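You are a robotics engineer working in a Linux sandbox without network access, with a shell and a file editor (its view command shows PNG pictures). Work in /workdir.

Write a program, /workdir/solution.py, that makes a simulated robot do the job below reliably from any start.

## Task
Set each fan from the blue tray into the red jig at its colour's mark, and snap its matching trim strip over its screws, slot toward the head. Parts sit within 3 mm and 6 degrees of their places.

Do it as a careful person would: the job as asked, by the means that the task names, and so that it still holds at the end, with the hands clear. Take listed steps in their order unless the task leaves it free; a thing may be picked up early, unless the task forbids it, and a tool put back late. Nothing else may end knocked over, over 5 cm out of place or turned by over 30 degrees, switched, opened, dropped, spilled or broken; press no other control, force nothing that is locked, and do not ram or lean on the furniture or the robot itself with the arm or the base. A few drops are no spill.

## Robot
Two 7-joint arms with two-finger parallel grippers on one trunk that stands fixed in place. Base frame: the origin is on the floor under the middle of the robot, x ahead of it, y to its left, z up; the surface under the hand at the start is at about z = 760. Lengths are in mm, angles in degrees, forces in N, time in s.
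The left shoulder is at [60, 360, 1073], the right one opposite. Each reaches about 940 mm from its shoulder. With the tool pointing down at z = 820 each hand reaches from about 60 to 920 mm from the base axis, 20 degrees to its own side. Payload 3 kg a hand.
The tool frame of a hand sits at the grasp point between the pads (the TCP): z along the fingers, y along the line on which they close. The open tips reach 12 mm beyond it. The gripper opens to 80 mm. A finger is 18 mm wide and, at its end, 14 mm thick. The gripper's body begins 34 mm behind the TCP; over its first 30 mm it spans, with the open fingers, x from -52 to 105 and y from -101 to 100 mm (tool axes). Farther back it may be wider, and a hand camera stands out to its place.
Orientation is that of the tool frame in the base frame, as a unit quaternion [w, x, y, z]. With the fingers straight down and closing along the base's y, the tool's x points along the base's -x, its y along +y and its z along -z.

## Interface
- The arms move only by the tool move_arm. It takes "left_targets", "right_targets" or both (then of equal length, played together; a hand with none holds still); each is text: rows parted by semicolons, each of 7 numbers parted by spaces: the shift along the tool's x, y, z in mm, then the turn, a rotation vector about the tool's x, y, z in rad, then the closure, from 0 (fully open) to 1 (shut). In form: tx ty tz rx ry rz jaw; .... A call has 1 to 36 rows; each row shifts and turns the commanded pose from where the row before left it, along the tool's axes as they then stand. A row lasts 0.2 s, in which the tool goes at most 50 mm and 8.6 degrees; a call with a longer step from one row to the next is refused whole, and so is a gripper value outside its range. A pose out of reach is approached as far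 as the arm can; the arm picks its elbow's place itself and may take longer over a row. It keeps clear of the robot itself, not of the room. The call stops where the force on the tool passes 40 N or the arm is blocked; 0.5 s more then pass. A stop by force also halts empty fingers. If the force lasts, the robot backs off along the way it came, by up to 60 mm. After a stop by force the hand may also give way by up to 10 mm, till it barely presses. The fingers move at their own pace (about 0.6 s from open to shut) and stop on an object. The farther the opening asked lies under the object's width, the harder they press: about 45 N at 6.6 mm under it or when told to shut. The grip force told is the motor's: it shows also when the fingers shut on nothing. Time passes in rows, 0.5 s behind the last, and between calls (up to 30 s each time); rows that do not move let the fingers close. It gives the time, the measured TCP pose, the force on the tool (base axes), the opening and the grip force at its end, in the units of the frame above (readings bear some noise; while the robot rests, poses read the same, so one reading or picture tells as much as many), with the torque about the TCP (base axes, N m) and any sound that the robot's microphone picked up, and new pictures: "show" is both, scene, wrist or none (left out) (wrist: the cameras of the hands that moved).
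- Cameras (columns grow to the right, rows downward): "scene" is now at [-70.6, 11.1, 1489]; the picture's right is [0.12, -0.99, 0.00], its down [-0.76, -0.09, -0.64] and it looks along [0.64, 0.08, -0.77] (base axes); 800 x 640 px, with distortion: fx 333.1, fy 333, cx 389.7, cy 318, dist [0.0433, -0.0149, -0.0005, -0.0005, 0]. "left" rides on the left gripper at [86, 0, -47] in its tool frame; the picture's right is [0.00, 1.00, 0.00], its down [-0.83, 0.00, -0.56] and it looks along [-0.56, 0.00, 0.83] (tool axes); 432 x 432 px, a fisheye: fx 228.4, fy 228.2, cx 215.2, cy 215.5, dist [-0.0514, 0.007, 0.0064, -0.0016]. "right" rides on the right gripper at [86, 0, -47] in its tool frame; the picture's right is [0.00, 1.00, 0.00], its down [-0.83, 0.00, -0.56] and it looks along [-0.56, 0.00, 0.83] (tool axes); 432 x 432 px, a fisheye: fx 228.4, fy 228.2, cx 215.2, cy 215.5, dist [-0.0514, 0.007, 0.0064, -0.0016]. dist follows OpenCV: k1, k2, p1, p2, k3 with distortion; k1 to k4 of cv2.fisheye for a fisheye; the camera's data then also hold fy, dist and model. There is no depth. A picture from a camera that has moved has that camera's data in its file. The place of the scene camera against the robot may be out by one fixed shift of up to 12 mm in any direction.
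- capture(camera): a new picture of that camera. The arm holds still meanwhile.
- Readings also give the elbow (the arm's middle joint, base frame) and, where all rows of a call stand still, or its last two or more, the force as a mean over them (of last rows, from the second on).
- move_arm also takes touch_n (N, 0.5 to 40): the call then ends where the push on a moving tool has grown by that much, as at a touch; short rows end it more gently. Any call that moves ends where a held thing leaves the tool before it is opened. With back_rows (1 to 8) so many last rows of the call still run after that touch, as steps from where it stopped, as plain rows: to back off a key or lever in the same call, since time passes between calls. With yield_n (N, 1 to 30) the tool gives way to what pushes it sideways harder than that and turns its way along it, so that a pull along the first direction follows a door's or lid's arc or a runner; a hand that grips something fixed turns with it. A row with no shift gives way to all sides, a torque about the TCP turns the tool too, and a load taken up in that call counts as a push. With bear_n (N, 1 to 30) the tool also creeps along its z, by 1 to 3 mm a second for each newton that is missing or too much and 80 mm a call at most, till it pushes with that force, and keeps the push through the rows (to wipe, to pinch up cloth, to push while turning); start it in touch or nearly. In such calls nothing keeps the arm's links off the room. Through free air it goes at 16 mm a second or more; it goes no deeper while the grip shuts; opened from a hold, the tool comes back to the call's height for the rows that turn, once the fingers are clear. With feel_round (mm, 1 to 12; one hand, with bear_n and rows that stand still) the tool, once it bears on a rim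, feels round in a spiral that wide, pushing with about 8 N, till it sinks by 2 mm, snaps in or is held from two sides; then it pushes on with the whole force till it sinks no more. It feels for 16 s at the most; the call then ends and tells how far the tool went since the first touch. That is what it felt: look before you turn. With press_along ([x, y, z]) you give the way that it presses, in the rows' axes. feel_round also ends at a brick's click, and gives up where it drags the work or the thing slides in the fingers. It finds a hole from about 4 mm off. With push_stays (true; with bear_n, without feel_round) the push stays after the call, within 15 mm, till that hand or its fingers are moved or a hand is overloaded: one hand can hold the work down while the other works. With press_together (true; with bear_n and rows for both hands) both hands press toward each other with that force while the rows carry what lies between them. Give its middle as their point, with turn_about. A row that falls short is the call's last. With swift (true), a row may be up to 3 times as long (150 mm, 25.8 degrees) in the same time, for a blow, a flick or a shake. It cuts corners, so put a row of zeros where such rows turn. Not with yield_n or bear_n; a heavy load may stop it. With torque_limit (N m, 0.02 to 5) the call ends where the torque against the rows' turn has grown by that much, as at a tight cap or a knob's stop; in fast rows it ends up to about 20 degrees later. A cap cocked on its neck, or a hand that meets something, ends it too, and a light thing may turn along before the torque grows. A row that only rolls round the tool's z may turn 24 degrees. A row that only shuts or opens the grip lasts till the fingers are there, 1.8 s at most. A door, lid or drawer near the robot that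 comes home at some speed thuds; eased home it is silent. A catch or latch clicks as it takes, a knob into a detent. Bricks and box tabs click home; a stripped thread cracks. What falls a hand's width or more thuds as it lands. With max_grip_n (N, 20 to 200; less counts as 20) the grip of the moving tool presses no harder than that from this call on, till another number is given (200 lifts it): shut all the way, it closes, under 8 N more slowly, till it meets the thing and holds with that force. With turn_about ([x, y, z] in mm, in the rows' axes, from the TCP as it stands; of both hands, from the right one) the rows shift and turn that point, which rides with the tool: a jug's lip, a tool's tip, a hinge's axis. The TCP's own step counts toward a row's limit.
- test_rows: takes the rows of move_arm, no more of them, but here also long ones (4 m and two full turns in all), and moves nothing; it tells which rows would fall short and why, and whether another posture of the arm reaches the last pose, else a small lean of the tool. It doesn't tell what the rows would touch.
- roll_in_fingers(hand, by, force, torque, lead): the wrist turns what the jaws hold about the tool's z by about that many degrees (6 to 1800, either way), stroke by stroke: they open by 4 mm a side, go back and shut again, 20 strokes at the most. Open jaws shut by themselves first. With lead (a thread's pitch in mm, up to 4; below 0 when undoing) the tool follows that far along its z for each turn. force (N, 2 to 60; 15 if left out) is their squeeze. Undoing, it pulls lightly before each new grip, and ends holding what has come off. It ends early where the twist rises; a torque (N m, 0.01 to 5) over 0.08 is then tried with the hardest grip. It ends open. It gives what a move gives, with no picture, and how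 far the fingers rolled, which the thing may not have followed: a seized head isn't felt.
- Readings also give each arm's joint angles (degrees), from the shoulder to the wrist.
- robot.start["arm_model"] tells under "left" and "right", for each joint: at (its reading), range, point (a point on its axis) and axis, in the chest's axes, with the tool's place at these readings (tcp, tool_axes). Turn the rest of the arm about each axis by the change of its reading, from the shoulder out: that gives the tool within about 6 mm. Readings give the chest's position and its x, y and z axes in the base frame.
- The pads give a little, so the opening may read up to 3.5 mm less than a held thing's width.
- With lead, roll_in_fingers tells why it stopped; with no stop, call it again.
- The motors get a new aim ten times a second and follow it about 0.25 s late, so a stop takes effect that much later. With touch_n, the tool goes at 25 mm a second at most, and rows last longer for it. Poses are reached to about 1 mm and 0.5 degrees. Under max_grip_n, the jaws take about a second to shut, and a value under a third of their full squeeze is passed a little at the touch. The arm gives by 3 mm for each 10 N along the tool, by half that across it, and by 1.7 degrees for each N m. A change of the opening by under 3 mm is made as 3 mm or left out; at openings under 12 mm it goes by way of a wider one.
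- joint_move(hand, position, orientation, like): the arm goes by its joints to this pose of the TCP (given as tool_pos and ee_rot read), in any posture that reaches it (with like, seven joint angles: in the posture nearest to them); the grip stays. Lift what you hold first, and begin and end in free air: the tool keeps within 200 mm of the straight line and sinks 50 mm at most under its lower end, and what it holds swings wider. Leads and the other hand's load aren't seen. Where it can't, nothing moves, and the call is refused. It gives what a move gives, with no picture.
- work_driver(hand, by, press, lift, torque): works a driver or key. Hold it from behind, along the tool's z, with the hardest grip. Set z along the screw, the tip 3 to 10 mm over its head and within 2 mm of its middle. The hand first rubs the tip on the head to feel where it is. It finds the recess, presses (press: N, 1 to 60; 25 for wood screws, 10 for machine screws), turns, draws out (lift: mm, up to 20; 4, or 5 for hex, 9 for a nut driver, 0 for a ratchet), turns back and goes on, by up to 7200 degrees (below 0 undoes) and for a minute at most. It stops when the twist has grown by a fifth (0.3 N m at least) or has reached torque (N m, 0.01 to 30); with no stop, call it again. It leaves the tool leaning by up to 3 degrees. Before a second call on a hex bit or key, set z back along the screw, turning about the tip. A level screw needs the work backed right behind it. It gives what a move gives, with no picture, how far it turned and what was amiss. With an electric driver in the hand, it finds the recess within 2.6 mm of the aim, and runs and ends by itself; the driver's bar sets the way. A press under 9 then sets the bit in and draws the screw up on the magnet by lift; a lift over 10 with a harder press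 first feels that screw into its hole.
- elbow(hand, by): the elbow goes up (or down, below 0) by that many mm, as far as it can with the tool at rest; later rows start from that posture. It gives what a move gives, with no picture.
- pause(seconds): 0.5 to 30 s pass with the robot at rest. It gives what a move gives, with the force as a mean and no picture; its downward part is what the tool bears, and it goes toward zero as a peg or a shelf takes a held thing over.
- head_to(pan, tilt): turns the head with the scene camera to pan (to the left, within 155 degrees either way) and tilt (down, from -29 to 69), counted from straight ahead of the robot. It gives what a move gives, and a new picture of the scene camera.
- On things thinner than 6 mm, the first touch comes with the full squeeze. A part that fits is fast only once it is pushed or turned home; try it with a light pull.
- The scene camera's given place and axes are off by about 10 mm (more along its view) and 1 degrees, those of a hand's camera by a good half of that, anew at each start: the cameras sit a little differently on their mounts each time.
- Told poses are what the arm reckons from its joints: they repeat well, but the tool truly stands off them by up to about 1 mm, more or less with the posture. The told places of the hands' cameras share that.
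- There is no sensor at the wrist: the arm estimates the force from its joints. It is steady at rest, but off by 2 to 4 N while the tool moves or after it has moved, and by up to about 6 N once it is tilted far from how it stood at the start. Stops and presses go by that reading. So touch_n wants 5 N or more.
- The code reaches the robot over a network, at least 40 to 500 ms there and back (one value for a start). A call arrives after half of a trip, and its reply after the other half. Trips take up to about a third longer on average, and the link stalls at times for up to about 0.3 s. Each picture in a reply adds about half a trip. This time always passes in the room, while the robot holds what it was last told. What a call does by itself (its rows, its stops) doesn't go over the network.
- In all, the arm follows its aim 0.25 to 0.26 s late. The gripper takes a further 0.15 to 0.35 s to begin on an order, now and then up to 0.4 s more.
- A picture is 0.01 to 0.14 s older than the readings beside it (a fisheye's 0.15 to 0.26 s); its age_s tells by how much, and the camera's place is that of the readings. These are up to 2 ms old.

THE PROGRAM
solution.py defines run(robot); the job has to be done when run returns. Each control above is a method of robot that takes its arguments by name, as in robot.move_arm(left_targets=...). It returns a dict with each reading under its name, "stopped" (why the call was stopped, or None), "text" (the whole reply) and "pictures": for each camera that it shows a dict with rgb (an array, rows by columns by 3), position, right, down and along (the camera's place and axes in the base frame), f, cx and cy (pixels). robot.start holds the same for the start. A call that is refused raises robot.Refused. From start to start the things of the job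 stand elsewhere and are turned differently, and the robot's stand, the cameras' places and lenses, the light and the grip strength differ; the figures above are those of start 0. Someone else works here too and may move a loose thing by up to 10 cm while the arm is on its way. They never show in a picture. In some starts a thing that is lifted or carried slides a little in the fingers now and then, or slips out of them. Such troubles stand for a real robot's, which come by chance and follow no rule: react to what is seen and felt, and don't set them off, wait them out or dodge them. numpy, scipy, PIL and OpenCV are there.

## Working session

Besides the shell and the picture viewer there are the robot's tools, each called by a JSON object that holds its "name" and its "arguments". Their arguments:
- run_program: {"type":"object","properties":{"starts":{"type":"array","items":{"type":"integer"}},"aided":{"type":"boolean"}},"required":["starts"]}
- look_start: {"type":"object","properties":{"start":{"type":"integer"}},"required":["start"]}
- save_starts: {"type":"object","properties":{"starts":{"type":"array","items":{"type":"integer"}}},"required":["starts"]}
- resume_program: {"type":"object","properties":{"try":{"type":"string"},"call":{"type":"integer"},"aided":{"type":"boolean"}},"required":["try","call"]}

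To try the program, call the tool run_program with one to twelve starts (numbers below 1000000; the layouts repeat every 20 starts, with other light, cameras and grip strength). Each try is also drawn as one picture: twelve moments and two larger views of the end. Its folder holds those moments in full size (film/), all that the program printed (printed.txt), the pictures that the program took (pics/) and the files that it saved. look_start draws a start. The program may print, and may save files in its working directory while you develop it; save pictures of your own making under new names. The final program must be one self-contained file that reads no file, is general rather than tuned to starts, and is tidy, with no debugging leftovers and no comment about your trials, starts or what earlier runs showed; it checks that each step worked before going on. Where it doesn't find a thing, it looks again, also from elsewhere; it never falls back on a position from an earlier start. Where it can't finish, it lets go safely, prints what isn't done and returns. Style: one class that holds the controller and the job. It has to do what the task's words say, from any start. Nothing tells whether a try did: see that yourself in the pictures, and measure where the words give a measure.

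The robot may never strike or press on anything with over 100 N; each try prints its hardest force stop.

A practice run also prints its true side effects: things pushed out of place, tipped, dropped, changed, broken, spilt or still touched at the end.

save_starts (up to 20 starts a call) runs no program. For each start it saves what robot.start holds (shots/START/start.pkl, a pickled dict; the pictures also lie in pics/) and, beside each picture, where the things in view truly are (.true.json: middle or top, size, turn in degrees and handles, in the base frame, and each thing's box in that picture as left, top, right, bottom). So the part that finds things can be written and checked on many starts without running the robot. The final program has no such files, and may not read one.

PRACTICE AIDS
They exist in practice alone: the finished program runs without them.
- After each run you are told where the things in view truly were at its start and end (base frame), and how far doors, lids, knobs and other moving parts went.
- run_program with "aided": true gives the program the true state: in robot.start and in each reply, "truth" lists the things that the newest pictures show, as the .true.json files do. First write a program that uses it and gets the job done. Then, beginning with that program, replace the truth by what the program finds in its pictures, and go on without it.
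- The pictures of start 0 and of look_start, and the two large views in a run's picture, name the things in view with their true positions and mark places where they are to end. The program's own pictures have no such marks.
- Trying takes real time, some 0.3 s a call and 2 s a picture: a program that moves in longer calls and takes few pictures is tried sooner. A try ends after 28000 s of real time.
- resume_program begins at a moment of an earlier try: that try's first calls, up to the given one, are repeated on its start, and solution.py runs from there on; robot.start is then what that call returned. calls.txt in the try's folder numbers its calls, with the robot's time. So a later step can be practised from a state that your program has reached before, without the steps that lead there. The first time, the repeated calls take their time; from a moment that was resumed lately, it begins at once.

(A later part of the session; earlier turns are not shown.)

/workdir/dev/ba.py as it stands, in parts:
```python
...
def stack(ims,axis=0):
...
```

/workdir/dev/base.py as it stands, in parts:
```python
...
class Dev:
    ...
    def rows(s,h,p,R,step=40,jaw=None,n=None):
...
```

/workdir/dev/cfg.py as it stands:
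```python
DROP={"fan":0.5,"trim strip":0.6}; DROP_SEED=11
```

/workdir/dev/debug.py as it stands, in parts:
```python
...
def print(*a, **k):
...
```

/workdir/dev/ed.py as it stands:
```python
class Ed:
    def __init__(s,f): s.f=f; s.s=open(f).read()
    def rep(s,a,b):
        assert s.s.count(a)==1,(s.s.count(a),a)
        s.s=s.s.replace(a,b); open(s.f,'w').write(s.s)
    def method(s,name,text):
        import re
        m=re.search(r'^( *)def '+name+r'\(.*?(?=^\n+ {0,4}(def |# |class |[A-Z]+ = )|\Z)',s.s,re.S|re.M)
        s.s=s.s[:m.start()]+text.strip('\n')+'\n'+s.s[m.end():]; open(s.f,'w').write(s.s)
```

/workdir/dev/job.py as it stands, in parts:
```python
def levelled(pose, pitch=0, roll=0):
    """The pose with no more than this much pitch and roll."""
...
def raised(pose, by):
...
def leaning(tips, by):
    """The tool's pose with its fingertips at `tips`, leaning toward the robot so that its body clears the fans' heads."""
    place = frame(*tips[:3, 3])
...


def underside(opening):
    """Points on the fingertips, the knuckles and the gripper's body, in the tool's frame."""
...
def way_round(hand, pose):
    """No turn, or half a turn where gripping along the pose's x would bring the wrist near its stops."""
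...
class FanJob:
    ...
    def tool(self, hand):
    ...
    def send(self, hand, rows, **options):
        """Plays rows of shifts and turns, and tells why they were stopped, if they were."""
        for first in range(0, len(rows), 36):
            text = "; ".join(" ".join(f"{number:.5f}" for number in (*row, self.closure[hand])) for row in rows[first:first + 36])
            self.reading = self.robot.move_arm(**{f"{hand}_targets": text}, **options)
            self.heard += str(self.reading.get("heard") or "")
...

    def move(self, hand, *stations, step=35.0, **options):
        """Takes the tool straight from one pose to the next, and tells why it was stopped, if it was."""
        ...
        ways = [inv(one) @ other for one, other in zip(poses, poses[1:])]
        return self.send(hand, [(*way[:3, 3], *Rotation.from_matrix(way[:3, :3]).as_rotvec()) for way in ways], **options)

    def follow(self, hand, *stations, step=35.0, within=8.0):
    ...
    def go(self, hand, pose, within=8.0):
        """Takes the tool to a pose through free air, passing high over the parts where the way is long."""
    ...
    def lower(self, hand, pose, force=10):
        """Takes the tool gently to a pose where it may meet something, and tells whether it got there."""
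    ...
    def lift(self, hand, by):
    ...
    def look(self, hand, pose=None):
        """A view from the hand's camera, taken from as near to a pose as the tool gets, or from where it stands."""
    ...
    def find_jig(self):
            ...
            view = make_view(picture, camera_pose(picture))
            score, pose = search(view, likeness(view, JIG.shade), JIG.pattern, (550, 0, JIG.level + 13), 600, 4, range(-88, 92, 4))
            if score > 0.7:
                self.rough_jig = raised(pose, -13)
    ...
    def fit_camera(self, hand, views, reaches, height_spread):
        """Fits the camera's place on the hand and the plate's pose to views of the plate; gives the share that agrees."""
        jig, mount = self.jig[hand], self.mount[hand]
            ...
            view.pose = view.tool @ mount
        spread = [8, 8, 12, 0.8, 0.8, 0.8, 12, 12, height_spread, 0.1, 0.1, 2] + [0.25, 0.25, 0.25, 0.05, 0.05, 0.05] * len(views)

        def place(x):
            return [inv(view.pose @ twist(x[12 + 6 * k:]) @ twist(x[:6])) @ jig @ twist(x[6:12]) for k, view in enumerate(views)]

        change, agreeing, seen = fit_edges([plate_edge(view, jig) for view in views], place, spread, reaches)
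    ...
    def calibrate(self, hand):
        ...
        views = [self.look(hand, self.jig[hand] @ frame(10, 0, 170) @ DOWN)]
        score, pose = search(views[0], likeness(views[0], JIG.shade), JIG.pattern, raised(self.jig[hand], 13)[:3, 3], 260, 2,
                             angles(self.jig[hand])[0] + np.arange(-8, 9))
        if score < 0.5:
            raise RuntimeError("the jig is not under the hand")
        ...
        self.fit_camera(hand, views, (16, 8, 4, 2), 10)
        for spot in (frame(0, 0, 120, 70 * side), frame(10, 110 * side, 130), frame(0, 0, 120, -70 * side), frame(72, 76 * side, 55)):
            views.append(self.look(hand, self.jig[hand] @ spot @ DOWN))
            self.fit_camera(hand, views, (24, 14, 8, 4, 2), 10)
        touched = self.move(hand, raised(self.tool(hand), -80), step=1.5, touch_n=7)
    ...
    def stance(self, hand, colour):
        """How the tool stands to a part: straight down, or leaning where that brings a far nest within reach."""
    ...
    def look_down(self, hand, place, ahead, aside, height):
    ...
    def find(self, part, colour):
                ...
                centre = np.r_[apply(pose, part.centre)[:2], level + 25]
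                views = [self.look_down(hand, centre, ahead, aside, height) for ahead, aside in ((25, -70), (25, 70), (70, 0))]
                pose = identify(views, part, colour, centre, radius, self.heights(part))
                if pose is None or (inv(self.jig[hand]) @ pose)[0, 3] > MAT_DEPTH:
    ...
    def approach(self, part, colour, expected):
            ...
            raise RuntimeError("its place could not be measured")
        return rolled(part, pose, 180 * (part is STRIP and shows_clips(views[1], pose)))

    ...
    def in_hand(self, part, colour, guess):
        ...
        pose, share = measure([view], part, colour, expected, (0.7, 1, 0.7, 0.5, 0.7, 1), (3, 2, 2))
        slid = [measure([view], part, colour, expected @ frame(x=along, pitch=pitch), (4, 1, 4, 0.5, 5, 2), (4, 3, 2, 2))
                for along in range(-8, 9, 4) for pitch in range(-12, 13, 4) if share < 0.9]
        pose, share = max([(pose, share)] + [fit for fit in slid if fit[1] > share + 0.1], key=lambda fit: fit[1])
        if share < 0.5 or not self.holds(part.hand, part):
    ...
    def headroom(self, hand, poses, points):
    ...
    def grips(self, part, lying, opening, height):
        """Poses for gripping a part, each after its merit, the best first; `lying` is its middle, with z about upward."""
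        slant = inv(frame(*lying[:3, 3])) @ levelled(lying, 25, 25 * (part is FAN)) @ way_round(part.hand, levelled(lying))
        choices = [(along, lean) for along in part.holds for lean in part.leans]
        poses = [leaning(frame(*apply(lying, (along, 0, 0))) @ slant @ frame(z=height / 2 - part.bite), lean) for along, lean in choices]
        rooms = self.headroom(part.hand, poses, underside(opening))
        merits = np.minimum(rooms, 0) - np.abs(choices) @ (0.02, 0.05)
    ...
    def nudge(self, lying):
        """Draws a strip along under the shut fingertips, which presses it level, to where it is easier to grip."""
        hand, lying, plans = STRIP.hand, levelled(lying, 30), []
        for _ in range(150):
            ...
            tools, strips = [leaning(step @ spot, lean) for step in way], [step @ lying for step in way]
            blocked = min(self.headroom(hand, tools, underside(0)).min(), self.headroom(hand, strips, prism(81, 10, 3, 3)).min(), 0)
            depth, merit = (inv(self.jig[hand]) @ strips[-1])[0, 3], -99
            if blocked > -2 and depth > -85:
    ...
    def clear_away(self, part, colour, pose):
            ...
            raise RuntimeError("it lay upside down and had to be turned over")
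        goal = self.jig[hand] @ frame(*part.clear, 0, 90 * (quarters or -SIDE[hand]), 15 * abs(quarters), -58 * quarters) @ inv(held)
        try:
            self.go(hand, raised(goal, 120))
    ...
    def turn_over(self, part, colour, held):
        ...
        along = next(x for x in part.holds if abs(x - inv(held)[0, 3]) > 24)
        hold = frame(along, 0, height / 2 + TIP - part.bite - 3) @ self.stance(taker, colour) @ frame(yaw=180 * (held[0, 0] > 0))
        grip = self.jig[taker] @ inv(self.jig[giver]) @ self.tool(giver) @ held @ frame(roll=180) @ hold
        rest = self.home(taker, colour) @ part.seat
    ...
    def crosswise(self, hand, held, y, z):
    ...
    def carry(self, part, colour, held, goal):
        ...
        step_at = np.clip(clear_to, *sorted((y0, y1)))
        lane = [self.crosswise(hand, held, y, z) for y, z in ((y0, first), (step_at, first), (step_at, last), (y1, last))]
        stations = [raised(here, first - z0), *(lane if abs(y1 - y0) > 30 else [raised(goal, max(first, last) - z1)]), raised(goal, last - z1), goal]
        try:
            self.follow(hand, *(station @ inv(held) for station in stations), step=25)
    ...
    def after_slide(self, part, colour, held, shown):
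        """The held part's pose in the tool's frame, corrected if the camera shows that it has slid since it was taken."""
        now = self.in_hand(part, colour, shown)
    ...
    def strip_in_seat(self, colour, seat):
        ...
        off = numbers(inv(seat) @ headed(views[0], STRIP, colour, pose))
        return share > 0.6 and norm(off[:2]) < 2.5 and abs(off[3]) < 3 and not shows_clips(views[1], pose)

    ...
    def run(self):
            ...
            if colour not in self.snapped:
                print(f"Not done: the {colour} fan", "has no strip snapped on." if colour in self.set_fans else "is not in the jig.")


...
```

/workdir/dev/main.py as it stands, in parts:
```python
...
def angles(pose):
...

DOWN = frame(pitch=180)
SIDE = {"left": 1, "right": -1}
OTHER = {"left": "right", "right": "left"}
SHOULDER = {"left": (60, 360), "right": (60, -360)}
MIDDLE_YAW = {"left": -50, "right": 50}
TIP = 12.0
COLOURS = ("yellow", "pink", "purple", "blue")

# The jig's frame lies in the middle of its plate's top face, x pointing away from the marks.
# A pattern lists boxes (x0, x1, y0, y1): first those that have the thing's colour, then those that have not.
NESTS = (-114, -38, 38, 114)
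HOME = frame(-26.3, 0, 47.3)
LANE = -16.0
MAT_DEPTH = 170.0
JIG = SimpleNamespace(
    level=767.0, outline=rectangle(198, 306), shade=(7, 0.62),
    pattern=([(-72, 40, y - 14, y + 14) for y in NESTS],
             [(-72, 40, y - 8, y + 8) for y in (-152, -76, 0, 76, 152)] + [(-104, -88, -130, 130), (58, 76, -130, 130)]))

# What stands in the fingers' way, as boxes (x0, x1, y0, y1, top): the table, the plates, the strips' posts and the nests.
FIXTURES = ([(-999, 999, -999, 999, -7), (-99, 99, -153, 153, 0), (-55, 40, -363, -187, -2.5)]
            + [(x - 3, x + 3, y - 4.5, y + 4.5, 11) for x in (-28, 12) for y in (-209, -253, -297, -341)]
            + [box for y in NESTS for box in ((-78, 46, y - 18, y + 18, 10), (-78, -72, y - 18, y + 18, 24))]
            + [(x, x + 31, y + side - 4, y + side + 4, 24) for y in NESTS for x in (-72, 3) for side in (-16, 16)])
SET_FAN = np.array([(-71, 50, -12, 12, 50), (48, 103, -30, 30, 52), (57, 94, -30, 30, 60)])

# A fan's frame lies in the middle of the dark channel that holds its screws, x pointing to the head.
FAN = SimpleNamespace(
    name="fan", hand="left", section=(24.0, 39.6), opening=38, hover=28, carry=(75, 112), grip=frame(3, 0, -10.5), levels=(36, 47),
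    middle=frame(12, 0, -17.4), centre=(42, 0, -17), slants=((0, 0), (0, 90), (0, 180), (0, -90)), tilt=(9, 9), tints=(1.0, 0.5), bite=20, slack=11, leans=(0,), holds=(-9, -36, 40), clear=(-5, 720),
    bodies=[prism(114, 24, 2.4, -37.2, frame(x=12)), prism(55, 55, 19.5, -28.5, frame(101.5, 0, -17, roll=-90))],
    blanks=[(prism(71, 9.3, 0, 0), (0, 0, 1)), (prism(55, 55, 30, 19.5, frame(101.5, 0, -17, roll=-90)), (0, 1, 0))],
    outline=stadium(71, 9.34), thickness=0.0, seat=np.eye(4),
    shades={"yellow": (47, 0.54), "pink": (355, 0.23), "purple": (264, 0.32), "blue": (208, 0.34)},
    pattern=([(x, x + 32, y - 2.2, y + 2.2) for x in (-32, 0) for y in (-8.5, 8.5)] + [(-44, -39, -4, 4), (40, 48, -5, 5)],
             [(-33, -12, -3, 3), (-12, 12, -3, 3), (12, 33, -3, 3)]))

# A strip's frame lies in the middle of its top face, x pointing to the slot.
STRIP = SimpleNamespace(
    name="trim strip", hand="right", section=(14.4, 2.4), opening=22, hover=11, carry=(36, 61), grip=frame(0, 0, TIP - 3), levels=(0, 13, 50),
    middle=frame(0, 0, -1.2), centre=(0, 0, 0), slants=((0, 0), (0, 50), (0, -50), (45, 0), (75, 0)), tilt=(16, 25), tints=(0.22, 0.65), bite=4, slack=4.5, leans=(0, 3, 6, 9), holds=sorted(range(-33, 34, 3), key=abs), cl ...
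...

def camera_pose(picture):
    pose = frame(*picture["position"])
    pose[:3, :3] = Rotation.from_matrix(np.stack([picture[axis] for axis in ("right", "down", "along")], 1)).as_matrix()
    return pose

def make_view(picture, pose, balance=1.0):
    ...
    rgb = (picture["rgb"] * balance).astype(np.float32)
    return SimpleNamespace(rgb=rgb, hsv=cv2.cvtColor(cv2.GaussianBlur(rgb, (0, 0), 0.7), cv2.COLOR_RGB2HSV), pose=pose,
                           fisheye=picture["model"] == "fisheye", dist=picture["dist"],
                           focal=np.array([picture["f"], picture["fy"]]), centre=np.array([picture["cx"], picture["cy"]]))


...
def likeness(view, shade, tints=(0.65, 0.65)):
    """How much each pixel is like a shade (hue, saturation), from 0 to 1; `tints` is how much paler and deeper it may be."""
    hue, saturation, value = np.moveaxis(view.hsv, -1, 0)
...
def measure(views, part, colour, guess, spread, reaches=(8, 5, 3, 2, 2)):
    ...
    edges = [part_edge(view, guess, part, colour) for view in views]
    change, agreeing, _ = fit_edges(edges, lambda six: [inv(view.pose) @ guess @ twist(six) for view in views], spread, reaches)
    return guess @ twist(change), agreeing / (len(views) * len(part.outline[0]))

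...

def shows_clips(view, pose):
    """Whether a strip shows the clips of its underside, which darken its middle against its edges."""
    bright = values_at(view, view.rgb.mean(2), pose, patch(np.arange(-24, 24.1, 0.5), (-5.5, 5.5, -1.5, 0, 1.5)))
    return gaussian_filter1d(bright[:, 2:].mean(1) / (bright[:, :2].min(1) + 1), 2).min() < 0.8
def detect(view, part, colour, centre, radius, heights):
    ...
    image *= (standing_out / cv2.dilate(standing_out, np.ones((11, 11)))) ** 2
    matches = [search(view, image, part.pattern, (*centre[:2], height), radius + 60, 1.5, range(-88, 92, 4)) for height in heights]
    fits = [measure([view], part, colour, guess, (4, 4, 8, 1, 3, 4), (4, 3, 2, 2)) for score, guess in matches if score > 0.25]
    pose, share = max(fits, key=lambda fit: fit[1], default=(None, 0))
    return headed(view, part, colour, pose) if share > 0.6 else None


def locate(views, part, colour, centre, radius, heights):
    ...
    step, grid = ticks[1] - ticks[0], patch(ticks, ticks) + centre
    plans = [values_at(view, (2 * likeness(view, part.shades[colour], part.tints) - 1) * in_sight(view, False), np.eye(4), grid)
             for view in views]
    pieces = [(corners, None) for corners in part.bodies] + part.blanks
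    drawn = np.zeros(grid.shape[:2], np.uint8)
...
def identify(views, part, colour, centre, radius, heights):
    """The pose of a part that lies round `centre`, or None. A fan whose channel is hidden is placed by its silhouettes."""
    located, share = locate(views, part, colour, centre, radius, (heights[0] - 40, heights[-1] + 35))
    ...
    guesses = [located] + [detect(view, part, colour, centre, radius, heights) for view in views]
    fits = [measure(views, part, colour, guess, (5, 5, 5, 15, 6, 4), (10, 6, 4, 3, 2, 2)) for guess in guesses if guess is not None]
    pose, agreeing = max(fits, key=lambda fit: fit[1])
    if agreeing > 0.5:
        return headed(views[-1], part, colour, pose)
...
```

```bash
cd /workdir/dev; python - <<'E'
from ed import Ed
e=Ed('job.py');m=Ed('main.py')
m.rep('''def shows_clips(view, pose):
    """Whether a strip shows the clips of its underside, which darken its middle against its edges."""''','''def dark_middle(view, pose):
    """Whether a strip's place is darker in the middle than at the edges, as its clips or a fan's open channel make it."""''')
m.rep("if score > 0.25]","if score > 0.2]")
e.rep("part is STRIP and shows_clips(views[1], pose)","part is STRIP and dark_middle(views[1], pose)")
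e.rep("return share > 0.6 and norm(off[:2]) < 2.5 and abs(off[3]) < 3 and not shows_clips(views[1], pose)","return share > 0.45 and norm(off[:2]) < 2.5 and abs(off[3]) < 3 and not dark_middle(views[1], raised(seat, 1))")
E
sed -n '/id.*\[89/,/97/p' ../runs/025_start69/log.txt | head -0; grep -n -E 'could not be measured' -B14 -A3 ../runs/025_start69/log.txt | cut -c1-220
```

```text
341-#258 picture 89 look_down<find<pick<lay_strip
342-#259 t=578.8 r  [ 134.7 -205.3  133.5] F=[2.0, -0.7, -0.6] w=22.3 err [-0.7  0.6 -0.4  0.1  0.1  0. ]   q=[17, 42, 5, 82, -4, 56, 23]
343-#260 picture 90 look_down<find<pick<lay_strip
344-#261 t=581.3 r  [ 159.4 -276.1  133.7] F=[2.0, 0.4, 0.0] w=22.3 err [ 0.1 -0.1  0.2  0.   0.1  0. ]   q=[12, 42, 4, 81, -3, 57, 16]
345-#262 picture 91 look_down<find<pick<lay_strip
346-  locate strip yellow [89, 90, 91] round [ 110. -276.   24.] 50 [ 109.23 -276.03   -2.17  -90.36   -0.46   22.78] 0.94
347-  identify strip yellow [89, 90, 91] round [ 110. -276.   24.] 50 [ 109.42 -275.35   -0.87   90.07   -0.      1.91]
348-#263 t=588.5 r  [ 109.7 -240.4   82.3] F=[1.4, -1.1, 0.8] w=22.3 err [-0.   0.3 -0.7  0.  -0.2  0. ]   q=[2, 42, 20, 93, -18, 48, -62]
349-#264 picture 92 approach<pick<lay_strip<fit_strip
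350-  detect approach<pick<lay_strip<fit_strip strip yellow 92 [ 109.27 -274.91   -2.71   90.     -0.42    0.11]
351-#265 t=590.9 r  [ 109.9 -275.2   65.1] F=[0.3, -0.2, 0.7] w=22.3 err [ 0.4 -0.  -0.2  0.1 -0.2 -0.2]   q=[-1, 42, 19, 96, -18, 45, -64]
352-#266 t=594.1 r  [ 109.1 -274.4   20.7] F=[0.5, 0.3, 0.0] w=22.3 err [-0.2  0.7  0.4  0.1  0.1  0.2]   q=[0, 47, 18, 95, -19, 42, -64]
353-#267 picture 93 approach<pick<lay_strip<fit_strip
354-  measure approach<pick<lay_strip<fit_strip strip yellow [92, 93] pose [ 109.27 -274.89   -2.84   90.     -0.54    0.18] vs guess [ 0.02 -0.   -0.13  0.01 -0.12 -0.03] 0.5
355:SAY The yellow trim strip: its place could not be measured.
356-#268 t=597.4 r let_go [ 109.6 -275.2  127.4] F=[2.4, 0.5, 0.3] w=22.3 err [ 0.1 -0.4 -0.5 -0.2 -0.1  0.1]   q=[-2, 36, 21, 96, -15, 51, -66]
357-#269 t=600.6 r  [ 135.2 -345.3  188.7] F=[1.8, -1.1, 1.7] w=22.3 err [0.4 0.8 0.3 0.  0.  0.1]   q=[6, 31, 5, 92, -3, 58, 11]
358-#270 picture 94 look_down<find<pick<lay_strip
```

```bash
cd /workdir/dev; python -m pyflakes --version; python -m black --version; python -m pycodestyle --version; awk 'length>120 {print FILENAME":"FNR": "length}' main.py job.py | wc -l;  awk 'length>130 {print FILENAME":"FNR": "length}' main.py job.py | wc -l; awk 'length>120 {print FILENAME":"FNR}' main.py job.py | tr '\n' ' '
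```

```text
37
13
main.py:107 main.py:109 main.py:118 main.py:119 main.py:124 main.py:129 main.py:130 main.py:149 main.py:189 main.py:310 main.py:333 main.py:343 main.py:344 main.py:353 main.py:395 main.py:399 job.py:15 job.py:76 job.py:92 job.py:158 job.py:170 job.py:174 job.py:177 job.py:188 job.py:194 job.py:256 job.py:298 job.py:328 job.py:329 job.py:331 job.py:365 job.py:394 job.py:409 job.py:460 job.py:461 job.py:468 job.py:611 
python3.13: No module named pyflakes
python3.13: No module named black
python3.13: No module named pycodestyle
```

```bash
cd /workdir/dev; cp main.py main_v5.py; cp job.py job_v5.py; python - <<'E'
from ed import Ed
m=Ed('main.py')
a=m.s.index("DOWN = frame(pitch=180)");b=m.s.index("def camera_pose")
m.rep(m.s[a:b],'''DOWN = frame(pitch=180)
SIDE = {"left": 1, "right": -1}
OTHER = {"left": "right", "right": "left"}
SHOULDER = {"left": (60, 360), "right": (60, -360)}
MIDDLE_YAW = {"left": -50, "right": 50}
TIP = 12.0
COLOURS = ("yellow", "pink", "purple", "blue")

# The jig's frame lies in the middle of its plate's top face, x pointing away from the marks.
NESTS = (-114, -38, 38, 114)
HOME = frame(-26.3, 0, 47.3)
LANE = -16.0
MAT_DEPTH = 170.0

# A shade is a hue and a saturation.
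# A pattern lists boxes (x0, x1, y0, y1): first those that have the thing's shade, then those that have not.
JIG = SimpleNamespace(
    level=767.0, outline=rectangle(198, 306), shade=(7, 0.62),
    pattern=([(-72, 40, y - 14, y + 14) for y in NESTS],
             [(-72, 40, y - 8, y + 8) for y in range(-152, 153, 76)] + [(-104, -88, -130, 130), (58, 76, -130, 130)]))

# In the fingers' way, as boxes (x0, x1, y0, y1, top): the table, the plates, the strips' posts, the nests, a set fan.
FIXTURES = ([(-999, 999, -999, 999, -7), (-99, 99, -153, 153, 0), (-55, 40, -363, -187, -2.5)]
            + [(x - 3, x + 3, y - 4.5, y + 4.5, 11) for x in (-28, 12) for y in (-209, -253, -297, -341)]
            + [box for y in NESTS for box in ((-78, 46, y - 18, y + 18, 10), (-78, -72, y - 18, y + 18, 24))]
            + [(x, x + 31, y + side - 4, y + side + 4, 24) for y in NESTS for x in (-72, 3) for side in (-16, 16)])
SET_FAN = np.array([(-71, 50, -12, 12, 50), (48, 103, -30, 30, 52), (57, 94, -30, 30, 60)])

# The two kinds of part.
# Shape: the width and height of its `section`, the `middle` of what is gripped, the `centre` of the whole, an
#   `outline` over a wall of some `thickness`, solid `bodies`, and `blanks`, faces that lack its colour.
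# Looks: its `shades`, how much paler and deeper they may be (`tints`), and its `pattern`.
# Lying: its usual `levels` over the plate, the `slants` that it may rest at, and the `tilt` that counts as level.
# Gripping: the fingers' `opening` and usual `grip`; else `holds` along it and `leans` of the tool, with a `bite`
#   that may fall short by `slack`.
# Moving: the heights to `carry` it at, over empty and over full nests, to `hover` at over its `seat`, and a `clear`
#   place to lay it on.

# A fan's frame lies in the middle of the dark channel that holds its screws, x pointing to the head.
HEAD = frame(101.5, 0, -17, roll=-90)
FAN = SimpleNamespace(
    name="fan", hand="left",
    section=(24.0, 39.6), middle=frame(12, 0, -17.4), centre=(42, 0, -17), outline=stadium(71, 9.34), thickness=0.0,
    bodies=[prism(114, 24, 2.4, -37.2, frame(x=12)), prism(55, 55, 19.5, -28.5, HEAD)],
    blanks=[(prism(71, 9.3, 0, 0), (0, 0, 1)), (prism(55, 55, 30, 19.5, HEAD), (0, 1, 0))],
    shades={"yellow": (47, 0.54), "pink": (355, 0.23), "purple": (264, 0.32), "blue": (208, 0.34)}, tints=(1.0, 0.5),
    pattern=([(x, x + 32, y - 2.2, y + 2.2) for x in (-32, 0) for y in (-8.5, 8.5)] + [(-44, -39, -4, 4), (40, 48, -5, 5)],
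             [(-33, -12, -3, 3), (-12, 12, -3, 3), (12, 33, -3, 3)]),
    levels=(36, 47), slants=((0, 0), (0, 90), (0, 180), (0, -90)), tilt=(9, 9),
    opening=38, grip=frame(3, 0, -10.5), holds=(-9, -36, 40), leans=(0,), bite=20, slack=11,
    carry=(75, 112), hover=28, seat=frame(), clear=(-5, 720))

# A strip's frame lies in the middle of its top face, x pointing to the slot.
STRIP = SimpleNamespace(
    name="trim strip", hand="right",
    section=(14.4, 2.4), middle=frame(z=-1.2), centre=(0, 0, 0), outline=stadium(85.2, 14.4), thickness=2.2,
    bodies=[prism(85.2, 14.4, 0, -2.4)], blanks=[],
    shades={"yellow": (45, 0.76), "pink": (344, 0.47), "purple": (263, 0.51), "blue": (215, 0.64)}, tints=(0.22, 0.65),
    pattern=([(-38, -14, -5, 5), (-14, 14, -5, 5), (14, 38, -5, 5)],
             [(-36, 36, -15, -10), (-36, 36, 10, 15), (-54, -47, -5, 5), (47, 54, -5, 5)]),
    levels=(0, 13, 50), slants=((0, 0), (0, 50), (0, -50), (45, 0), (75, 0)), tilt=(16, 25),
    opening=22, grip=frame(z=TIP - 3), holds=sorted(range(-33, 34, 3), key=abs), leans=(0, 3, 6, 9), bite=4, slack=4.5,
    carry=(36, 61), hover=11, seat=frame(z=2.4), clear=(110, -275))


''')
m.rep('''    pattern=([(x, x + 32, y - 2.2, y + 2.2) for x in (-32, 0) for y in (-8.5, 8.5)] + [(-44, -39, -4, 4), (40, 48, -5, 5)],
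''','''    pattern=([(x, x + 32, y, y + 4.4) for x in (-32, 0) for y in (-10.7, 6.3)] + [(-44, -39, -4, 4), (40, 48, -5, 5)],
''')
m.rep('''    pose[:3, :3] = Rotation.from_matrix(np.stack([picture[axis] for axis in ("right", "down", "along")], 1)).as_matrix()
''','''    axes = np.stack([picture[axis] for axis in ("right", "down", "along")], 1)
    pose[:3, :3] = Rotation.from_matrix(axes).as_matrix()
''')
m.rep('''    return SimpleNamespace(rgb=rgb, hsv=cv2.cvtColor(cv2.GaussianBlur(rgb, (0, 0), 0.7), cv2.COLOR_RGB2HSV), pose=pose,
                           fisheye=picture["model"] == "fisheye", dist=picture["dist"],
                           focal=np.array([picture["f"], picture["fy"]]), centre=np.array([picture["cx"], picture["cy"]]))
''','''    hsv = cv2.cvtColor(cv2.GaussianBlur(rgb, (0, 0), 0.7), cv2.COLOR_RGB2HSV)
    return SimpleNamespace(rgb=rgb, hsv=hsv, pose=pose, fisheye=picture["model"] == "fisheye", dist=picture["dist"],
                           focal=(picture["f"], picture["fy"]), centre=(picture["cx"], picture["cy"]))
''')
m.rep('''"""How much each pixel is like a shade (hue, saturation), from 0 to 1; `tints` is how much paler and deeper it may be."""''','''"""How much each pixel is like a shade, from 0 to 1."""''')
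m.rep('''    change, agreeing, _ = fit_edges(edges, lambda six: [inv(view.pose) @ guess @ twist(six) for view in views], spread, reaches)
''','''    to_cameras = np.array([inv(view.pose) @ guess for view in views])
    change, agreeing, _ = fit_edges(edges, lambda six: to_cameras @ twist(six), spread, reaches)
''')
m.rep('''    bright = values_at(view, view.rgb.mean(2), pose, patch(np.arange(-24, 24.1, 0.5), (-5.5, 5.5, -1.5, 0, 1.5)))''','''    bright = values_at(view, view.rgb.mean(2), pose, patch(np.arange(-24, 24.1, 0.5), (-5.5, 5.5, -1.5, 0, 1.5)))''')
m.rep('''    matches = [search(view, image, part.pattern, (*centre[:2], height), radius + 60, 1.5, range(-88, 92, 4)) for height in heights]
    fits = [measure([view], part, colour, guess, (4, 4, 8, 1, 3, 4), (4, 3, 2, 2)) for score, guess in matches if score > 0.2]
''','''    matches = [search(view, image, part.pattern, (*centre[:2], height), radius + 60, 1.5, range(-88, 92, 4))
               for height in heights]
    fits = [measure([view], part, colour, guess, (4, 4, 8, 1, 3, 4), (4, 3, 2, 2))
            for score, guess in matches if score > 0.2]
''')
m.rep('''    plans = [values_at(view, (2 * likeness(view, part.shades[colour], part.tints) - 1) * in_sight(view, False), np.eye(4), grid)
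             for view in views]
''','''    votes = [(2 * likeness(view, part.shades[colour], part.tints) - 1) * in_sight(view, False) for view in views]
    plans = [values_at(view, image, frame(), grid) for view, image in zip(views, votes)]
''')
m.rep('''    """The pose of a part that lies round `centre`, or None. A fan whose channel is hidden is placed by its silhouettes."""''','''    """The pose of a part round `centre`, or None. A fan whose channel is hidden is placed by its silhouettes."""''')
m.rep('''    fits = [measure(views, part, colour, guess, (5, 5, 5, 15, 6, 4), (10, 6, 4, 3, 2, 2)) for guess in guesses if guess is not None]
''','''    fits = [measure(views, part, colour, guess, (5, 5, 5, 15, 6, 4), (10, 6, 4, 3, 2, 2))
            for guess in guesses if guess is not None]
''')

e=Ed('job.py')
e.rep('''    """The tool's pose with its fingertips at `tips`, leaning toward the robot so that its body clears the fans' heads."""''','''    """The tool's pose with its fingertips at `tips`, leaning toward the robot to clear the fans' heads."""''')
e.rep('''            text = "; ".join(" ".join(f"{number:.5f}" for number in (*row, self.closure[hand])) for row in rows[first:first + 36])
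''','''            batch = [(*row, self.closure[hand]) for row in rows[first:first + 36]]
            text = "; ".join(" ".join(f"{number:.5f}" for number in row) for row in batch)
''')
e.rep('''        return self.send(hand, [(*way[:3, 3], *Rotation.from_matrix(way[:3, :3]).as_rotvec()) for way in ways], **options)
''','''        rows = [(*way[:3, 3], *Rotation.from_matrix(way[:3, :3]).as_rotvec()) for way in ways]
        return self.send(hand, rows, **options)
''')
e.rep('''            score, pose = search(view, likeness(view, JIG.shade), JIG.pattern, (550, 0, JIG.level + 13), 600, 4, range(-88, 92, 4))
''','''            red = likeness(view, JIG.shade)
            score, pose = search(view, red, JIG.pattern, (550, 0, JIG.level + 13), 600, 4, range(-88, 92, 4))
''')
e.rep('''        """Fits the camera's place on the hand and the plate's pose to views of the plate; gives the share that agrees."""''','''        """Fits the camera's place on the hand and the plate's pose to views of it; gives the share that agrees."""''')
e.rep('''        spread = [8, 8, 12, 0.8, 0.8, 0.8, 12, 12, height_spread, 0.1, 0.1, 2] + [0.25, 0.25, 0.25, 0.05, 0.05, 0.05] * len(views)
''','''        mount_spread, jig_spread = [8, 8, 12, 0.8, 0.8, 0.8], [12, 12, height_spread, 0.1, 0.1, 2]
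        spread = mount_spread + jig_spread + [0.25, 0.25, 0.25, 0.05, 0.05, 0.05] * len(views)
''')
e.rep('''            return [inv(view.pose @ twist(x[12 + 6 * k:]) @ twist(x[:6])) @ jig @ twist(x[6:12]) for k, view in enumerate(views)]
''','''            cameras = [view.pose @ twist(x[12 + 6 * k:]) @ twist(x[:6]) for k, view in enumerate(views)]
            return inv(cameras) @ jig @ twist(x[6:12])
''')
e.rep('''        score, pose = search(views[0], likeness(views[0], JIG.shade), JIG.pattern, raised(self.jig[hand], 13)[:3, 3], 260, 2,
                             angles(self.jig[hand])[0] + np.arange(-8, 9))
''','''        *centre, yaw, _, _ = numbers(raised(self.jig[hand], 13))
        red = likeness(views[0], JIG.shade)
        score, pose = search(views[0], red, JIG.pattern, centre, 260, 2, yaw + np.arange(-8, 9))
''')
e.rep('''        for spot in (frame(0, 0, 120, 70 * side), frame(10, 110 * side, 130), frame(0, 0, 120, -70 * side), frame(72, 76 * side, 55)):
            views.append(self.look(hand, self.jig[hand] @ spot @ DOWN))
''','''        for spot in ((0, 0, 120, 70 * side), (10, 110 * side, 130), (0, 0, 120, -70 * side), (72, 76 * side, 55)):
            views.append(self.look(hand, self.jig[hand] @ frame(*spot) @ DOWN))
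''')
e.rep('''                views = [self.look_down(hand, centre, ahead, aside, height) for ahead, aside in ((25, -70), (25, 70), (70, 0))]
''','''                views = [self.look_down(hand, centre, *off, height) for off in ((25, -70), (25, 70), (70, 0))]
''')
e.rep('''        pose, share = max([(pose, share)] + [fit for fit in slid if fit[1] > share + 0.1], key=lambda fit: fit[1])''','''        pose, share = max([(pose, share)] + [fit for fit in slid if fit[1] > share + 0.1], key=lambda fit: fit[1])''')
e.rep('''        slid = [measure([view], part, colour, expected @ frame(x=along, pitch=pitch), (4, 1, 4, 0.5, 5, 2), (4, 3, 2, 2))
                for along in range(-8, 9, 4) for pitch in range(-12, 13, 4) if share < 0.9]
''','''        slides = [frame(x=along, pitch=pitch) for along in range(-8, 9, 4) for pitch in range(-12, 13, 4)]
        slid = [measure([view], part, colour, expected @ slide, (4, 1, 4, 0.5, 5, 2), (4, 3, 2, 2))
                for slide in slides if share < 0.9]
''')
e.rep('''        """Poses for gripping a part, each after its merit, the best first; `lying` is its middle, with z about upward."""
        slant = inv(frame(*lying[:3, 3])) @ levelled(lying, 25, 25 * (part is FAN)) @ way_round(part.hand, levelled(lying))
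        choices = [(along, lean) for along in part.holds for lean in part.leans]
        poses = [leaning(frame(*apply(lying, (along, 0, 0))) @ slant @ frame(z=height / 2 - part.bite), lean) for along, lean in choices]
''','''        """Pairs of a merit and a pose for gripping a part, the best first; `lying` is its middle, with z upward."""
        slant = levelled(inv(frame(*lying[:3, 3])) @ lying, 25, 25 * (part is FAN))
        tips = slant @ way_round(part.hand, slant) @ frame(z=height / 2 - part.bite)
        choices = [(along, lean) for along in part.holds for lean in part.leans]
        poses = [leaning(frame(*apply(lying, (along, 0, 0))) @ tips, lean) for along, lean in choices]
''')
e.rep('''            blocked = min(self.headroom(hand, tools, underside(0)).min(), self.headroom(hand, strips, prism(81, 10, 3, 3)).min(), 0)
''','''            blocked = min(0, *self.headroom(hand, tools, underside(0)), *self.headroom(hand, strips, prism(81, 10, 3, 3)))
''')
e.rep('''        goal = self.jig[hand] @ frame(*part.clear, 0, 90 * (quarters or -SIDE[hand]), 15 * abs(quarters), -58 * quarters) @ inv(held)
''','''        turns = 90 * (quarters or -SIDE[hand]), 15 * abs(quarters), -58 * quarters
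        goal = self.jig[hand] @ frame(*part.clear, 0, *turns) @ inv(held)
''')
e.rep('''        hold = frame(along, 0, height / 2 + TIP - part.bite - 3) @ self.stance(taker, colour) @ frame(yaw=180 * (held[0, 0] > 0))
''','''        stance = self.stance(taker, colour) @ frame(yaw=180 * (held[0, 0] > 0))
        hold = frame(along, 0, height / 2 + TIP - part.bite - 3) @ stance
''')
e.rep('''        lane = [self.crosswise(hand, held, y, z) for y, z in ((y0, first), (step_at, first), (step_at, last), (y1, last))]
        stations = [raised(here, first - z0), *(lane if abs(y1 - y0) > 30 else [raised(goal, max(first, last) - z1)]), raised(goal, last - z1), goal]
''','''        corners = (y0, first), (step_at, first), (step_at, last), (y1, last)
        lane = [self.crosswise(hand, held, y, z) for y, z in corners]
        across = lane if abs(y1 - y0) > 30 else [raised(goal, max(first, last) - z1)]
        stations = [raised(here, first - z0), *across, raised(goal, last - z1), goal]
''')
e.rep('''        """The held part's pose in the tool's frame, corrected if the camera shows that it has slid since it was taken."""''','''        """The held part's pose in the tool's frame, corrected if the camera shows that it has slid."""''')
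e.rep('''                print(f"Not done: the {colour} fan", "has no strip snapped on." if colour in self.set_fans else "is not in the jig.")
''','''                lack = "has no strip snapped on" if colour in self.set_fans else "is not in the jig"
                print(f"Not done: the {colour} fan {lack}.")
''')
E
awk 'length>120 {print FILENAME":"FNR": "$0}' main.py job.py
```

```text
main.py:352:     """Whether a strip's place is darker in the middle than at the edges, as its clips or a fan's open channel make it."""
job.py:373:             blocked = min(0, *self.headroom(hand, tools, underside(0)), *self.headroom(hand, strips, prism(81, 10, 3, 3)))
```

```bash
cd /workdir/dev; python - <<'E'
from ed import Ed
m=Ed('main.py');e=Ed('job.py')
m.rep('''"""Whether a strip's place is darker in the middle than at the edges, as its clips or a fan's open channel make it."""''','''"""Whether a strip's place is darker in the middle than at its edges, as clips or an open channel make it."""''')
e.method('nudge','''
    def plan_nudge(self, lying):
        """The first and the last pose of the shut fingers on a free way that takes a strip to a better grip."""
        hand, rise, lying, plans = STRIP.hand, lying[2, 1], levelled(lying, 30), []
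        for _ in range(150):
            shift = self.rng.uniform((8, -12, 0, -30), (30, 12, 0, 30)) * self.rng.choice((-1, 1))
            way = [levelled(lying) @ frame(*share * shift) @ inv(levelled(lying)) for share in np.linspace(0, 1, 5)]
            spot = levelled(lying @ frame(self.rng.uniform(-20, 20), 0, 1.2)) @ frame(yaw=self.rng.choice((0, 90)))
            spot, lean = spot @ way_round(hand, spot), self.rng.choice(STRIP.leans)
            tools, strips = [leaning(step @ spot, lean) for step in way], [step @ lying for step in way]
            rooms = self.headroom(hand, tools, underside(0)), self.headroom(hand, strips, prism(81, 10, 3, 3))
            blocked, depth, merit = min(np.min(rooms), 0), (inv(self.jig[hand]) @ strips[-1])[0, 3], -99
            if blocked > -2 and depth > -85:
                merit = self.grips(STRIP, strips[-1], STRIP.opening, STRIP.section[1])[0][0]
                merit = merit if merit > -3 else -8 - depth / 20
            plans.append((merit + blocked - np.abs(shift) @ (0.01, 0.05, 0, 0.02), tools[0], tools[-1]))
        return max(plans, key=lambda plan: plan[0])[1:]

    def nudge(self, lying):
        """Draws a strip along under the shut fingertips, which presses it level, to where it is easier to grip."""
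        hand = STRIP.hand
        first, last = self.plan_nudge(lying)
        self.closure[hand] = 1.0
        self.go(hand, raised(first, 50))
        self.lower(hand, raised(first, -12), 7)
        self.move(hand, raised(last, (self.tool(hand) - first)[2, 3]), step=1.5, bear_n=8, touch_n=20)
        self.lift(hand, 50)
''')
e.rep("hand, rise, lying, plans = STRIP.hand, lying[2, 1], levelled(lying, 30), []","hand, lying, plans = STRIP.hand, levelled(lying, 30), []")
E
python t_plan.py | head -8; sed -i 's/shows_clips/dark_middle/' t_*.py; echo 'DROP={"fan":0.45,"trim strip":0.7}; DROP_SEED=12' > cfg.py; ./build.sh debug.py cfg.py drops.py; cat > res.py <<'E'
import sys,glob,re
for d in sorted(glob.glob(f'../runs/{sys.argv[1]}')):
    print(d[8:],open(d+'/printed.txt').read().replace('\n',' | ')[:600])
E
```

```text
(-13, -88, 13, 122, 0, 5)
   grip -2.3 [-18.5 -80.4  23.  122.    1.6  -2.5]
(-10, -83, 7, 4, 0, 0)
   nudge -7.2 [-25.6 -84.   19.   94.    0.2  -3. ] -> [  4.1 -88.2   5.8 -12.5  -0.    0. ] 0.3
   nudge -8.1 [-12.6 -84.7  19.  -12.5  -2.9   0.6] -> [-10.  -81.4   5.8   7.7  -0.    0. ] 0.3
   nudge -7.4 [-16.6 -82.1  18.9  97.7   0.8  -5.9] -> [-38.7 -79.9   5.8   0.2  -0.    0. ] 0.3
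   nudge -24.8 [-37.9 -79.9  18.9  90.2   0.   -6. ] -> [-59.6 -80.4   5.8   9.5  -0.    0. ] 0.5
(-47, -9, 6, 181, 1, 40)
```

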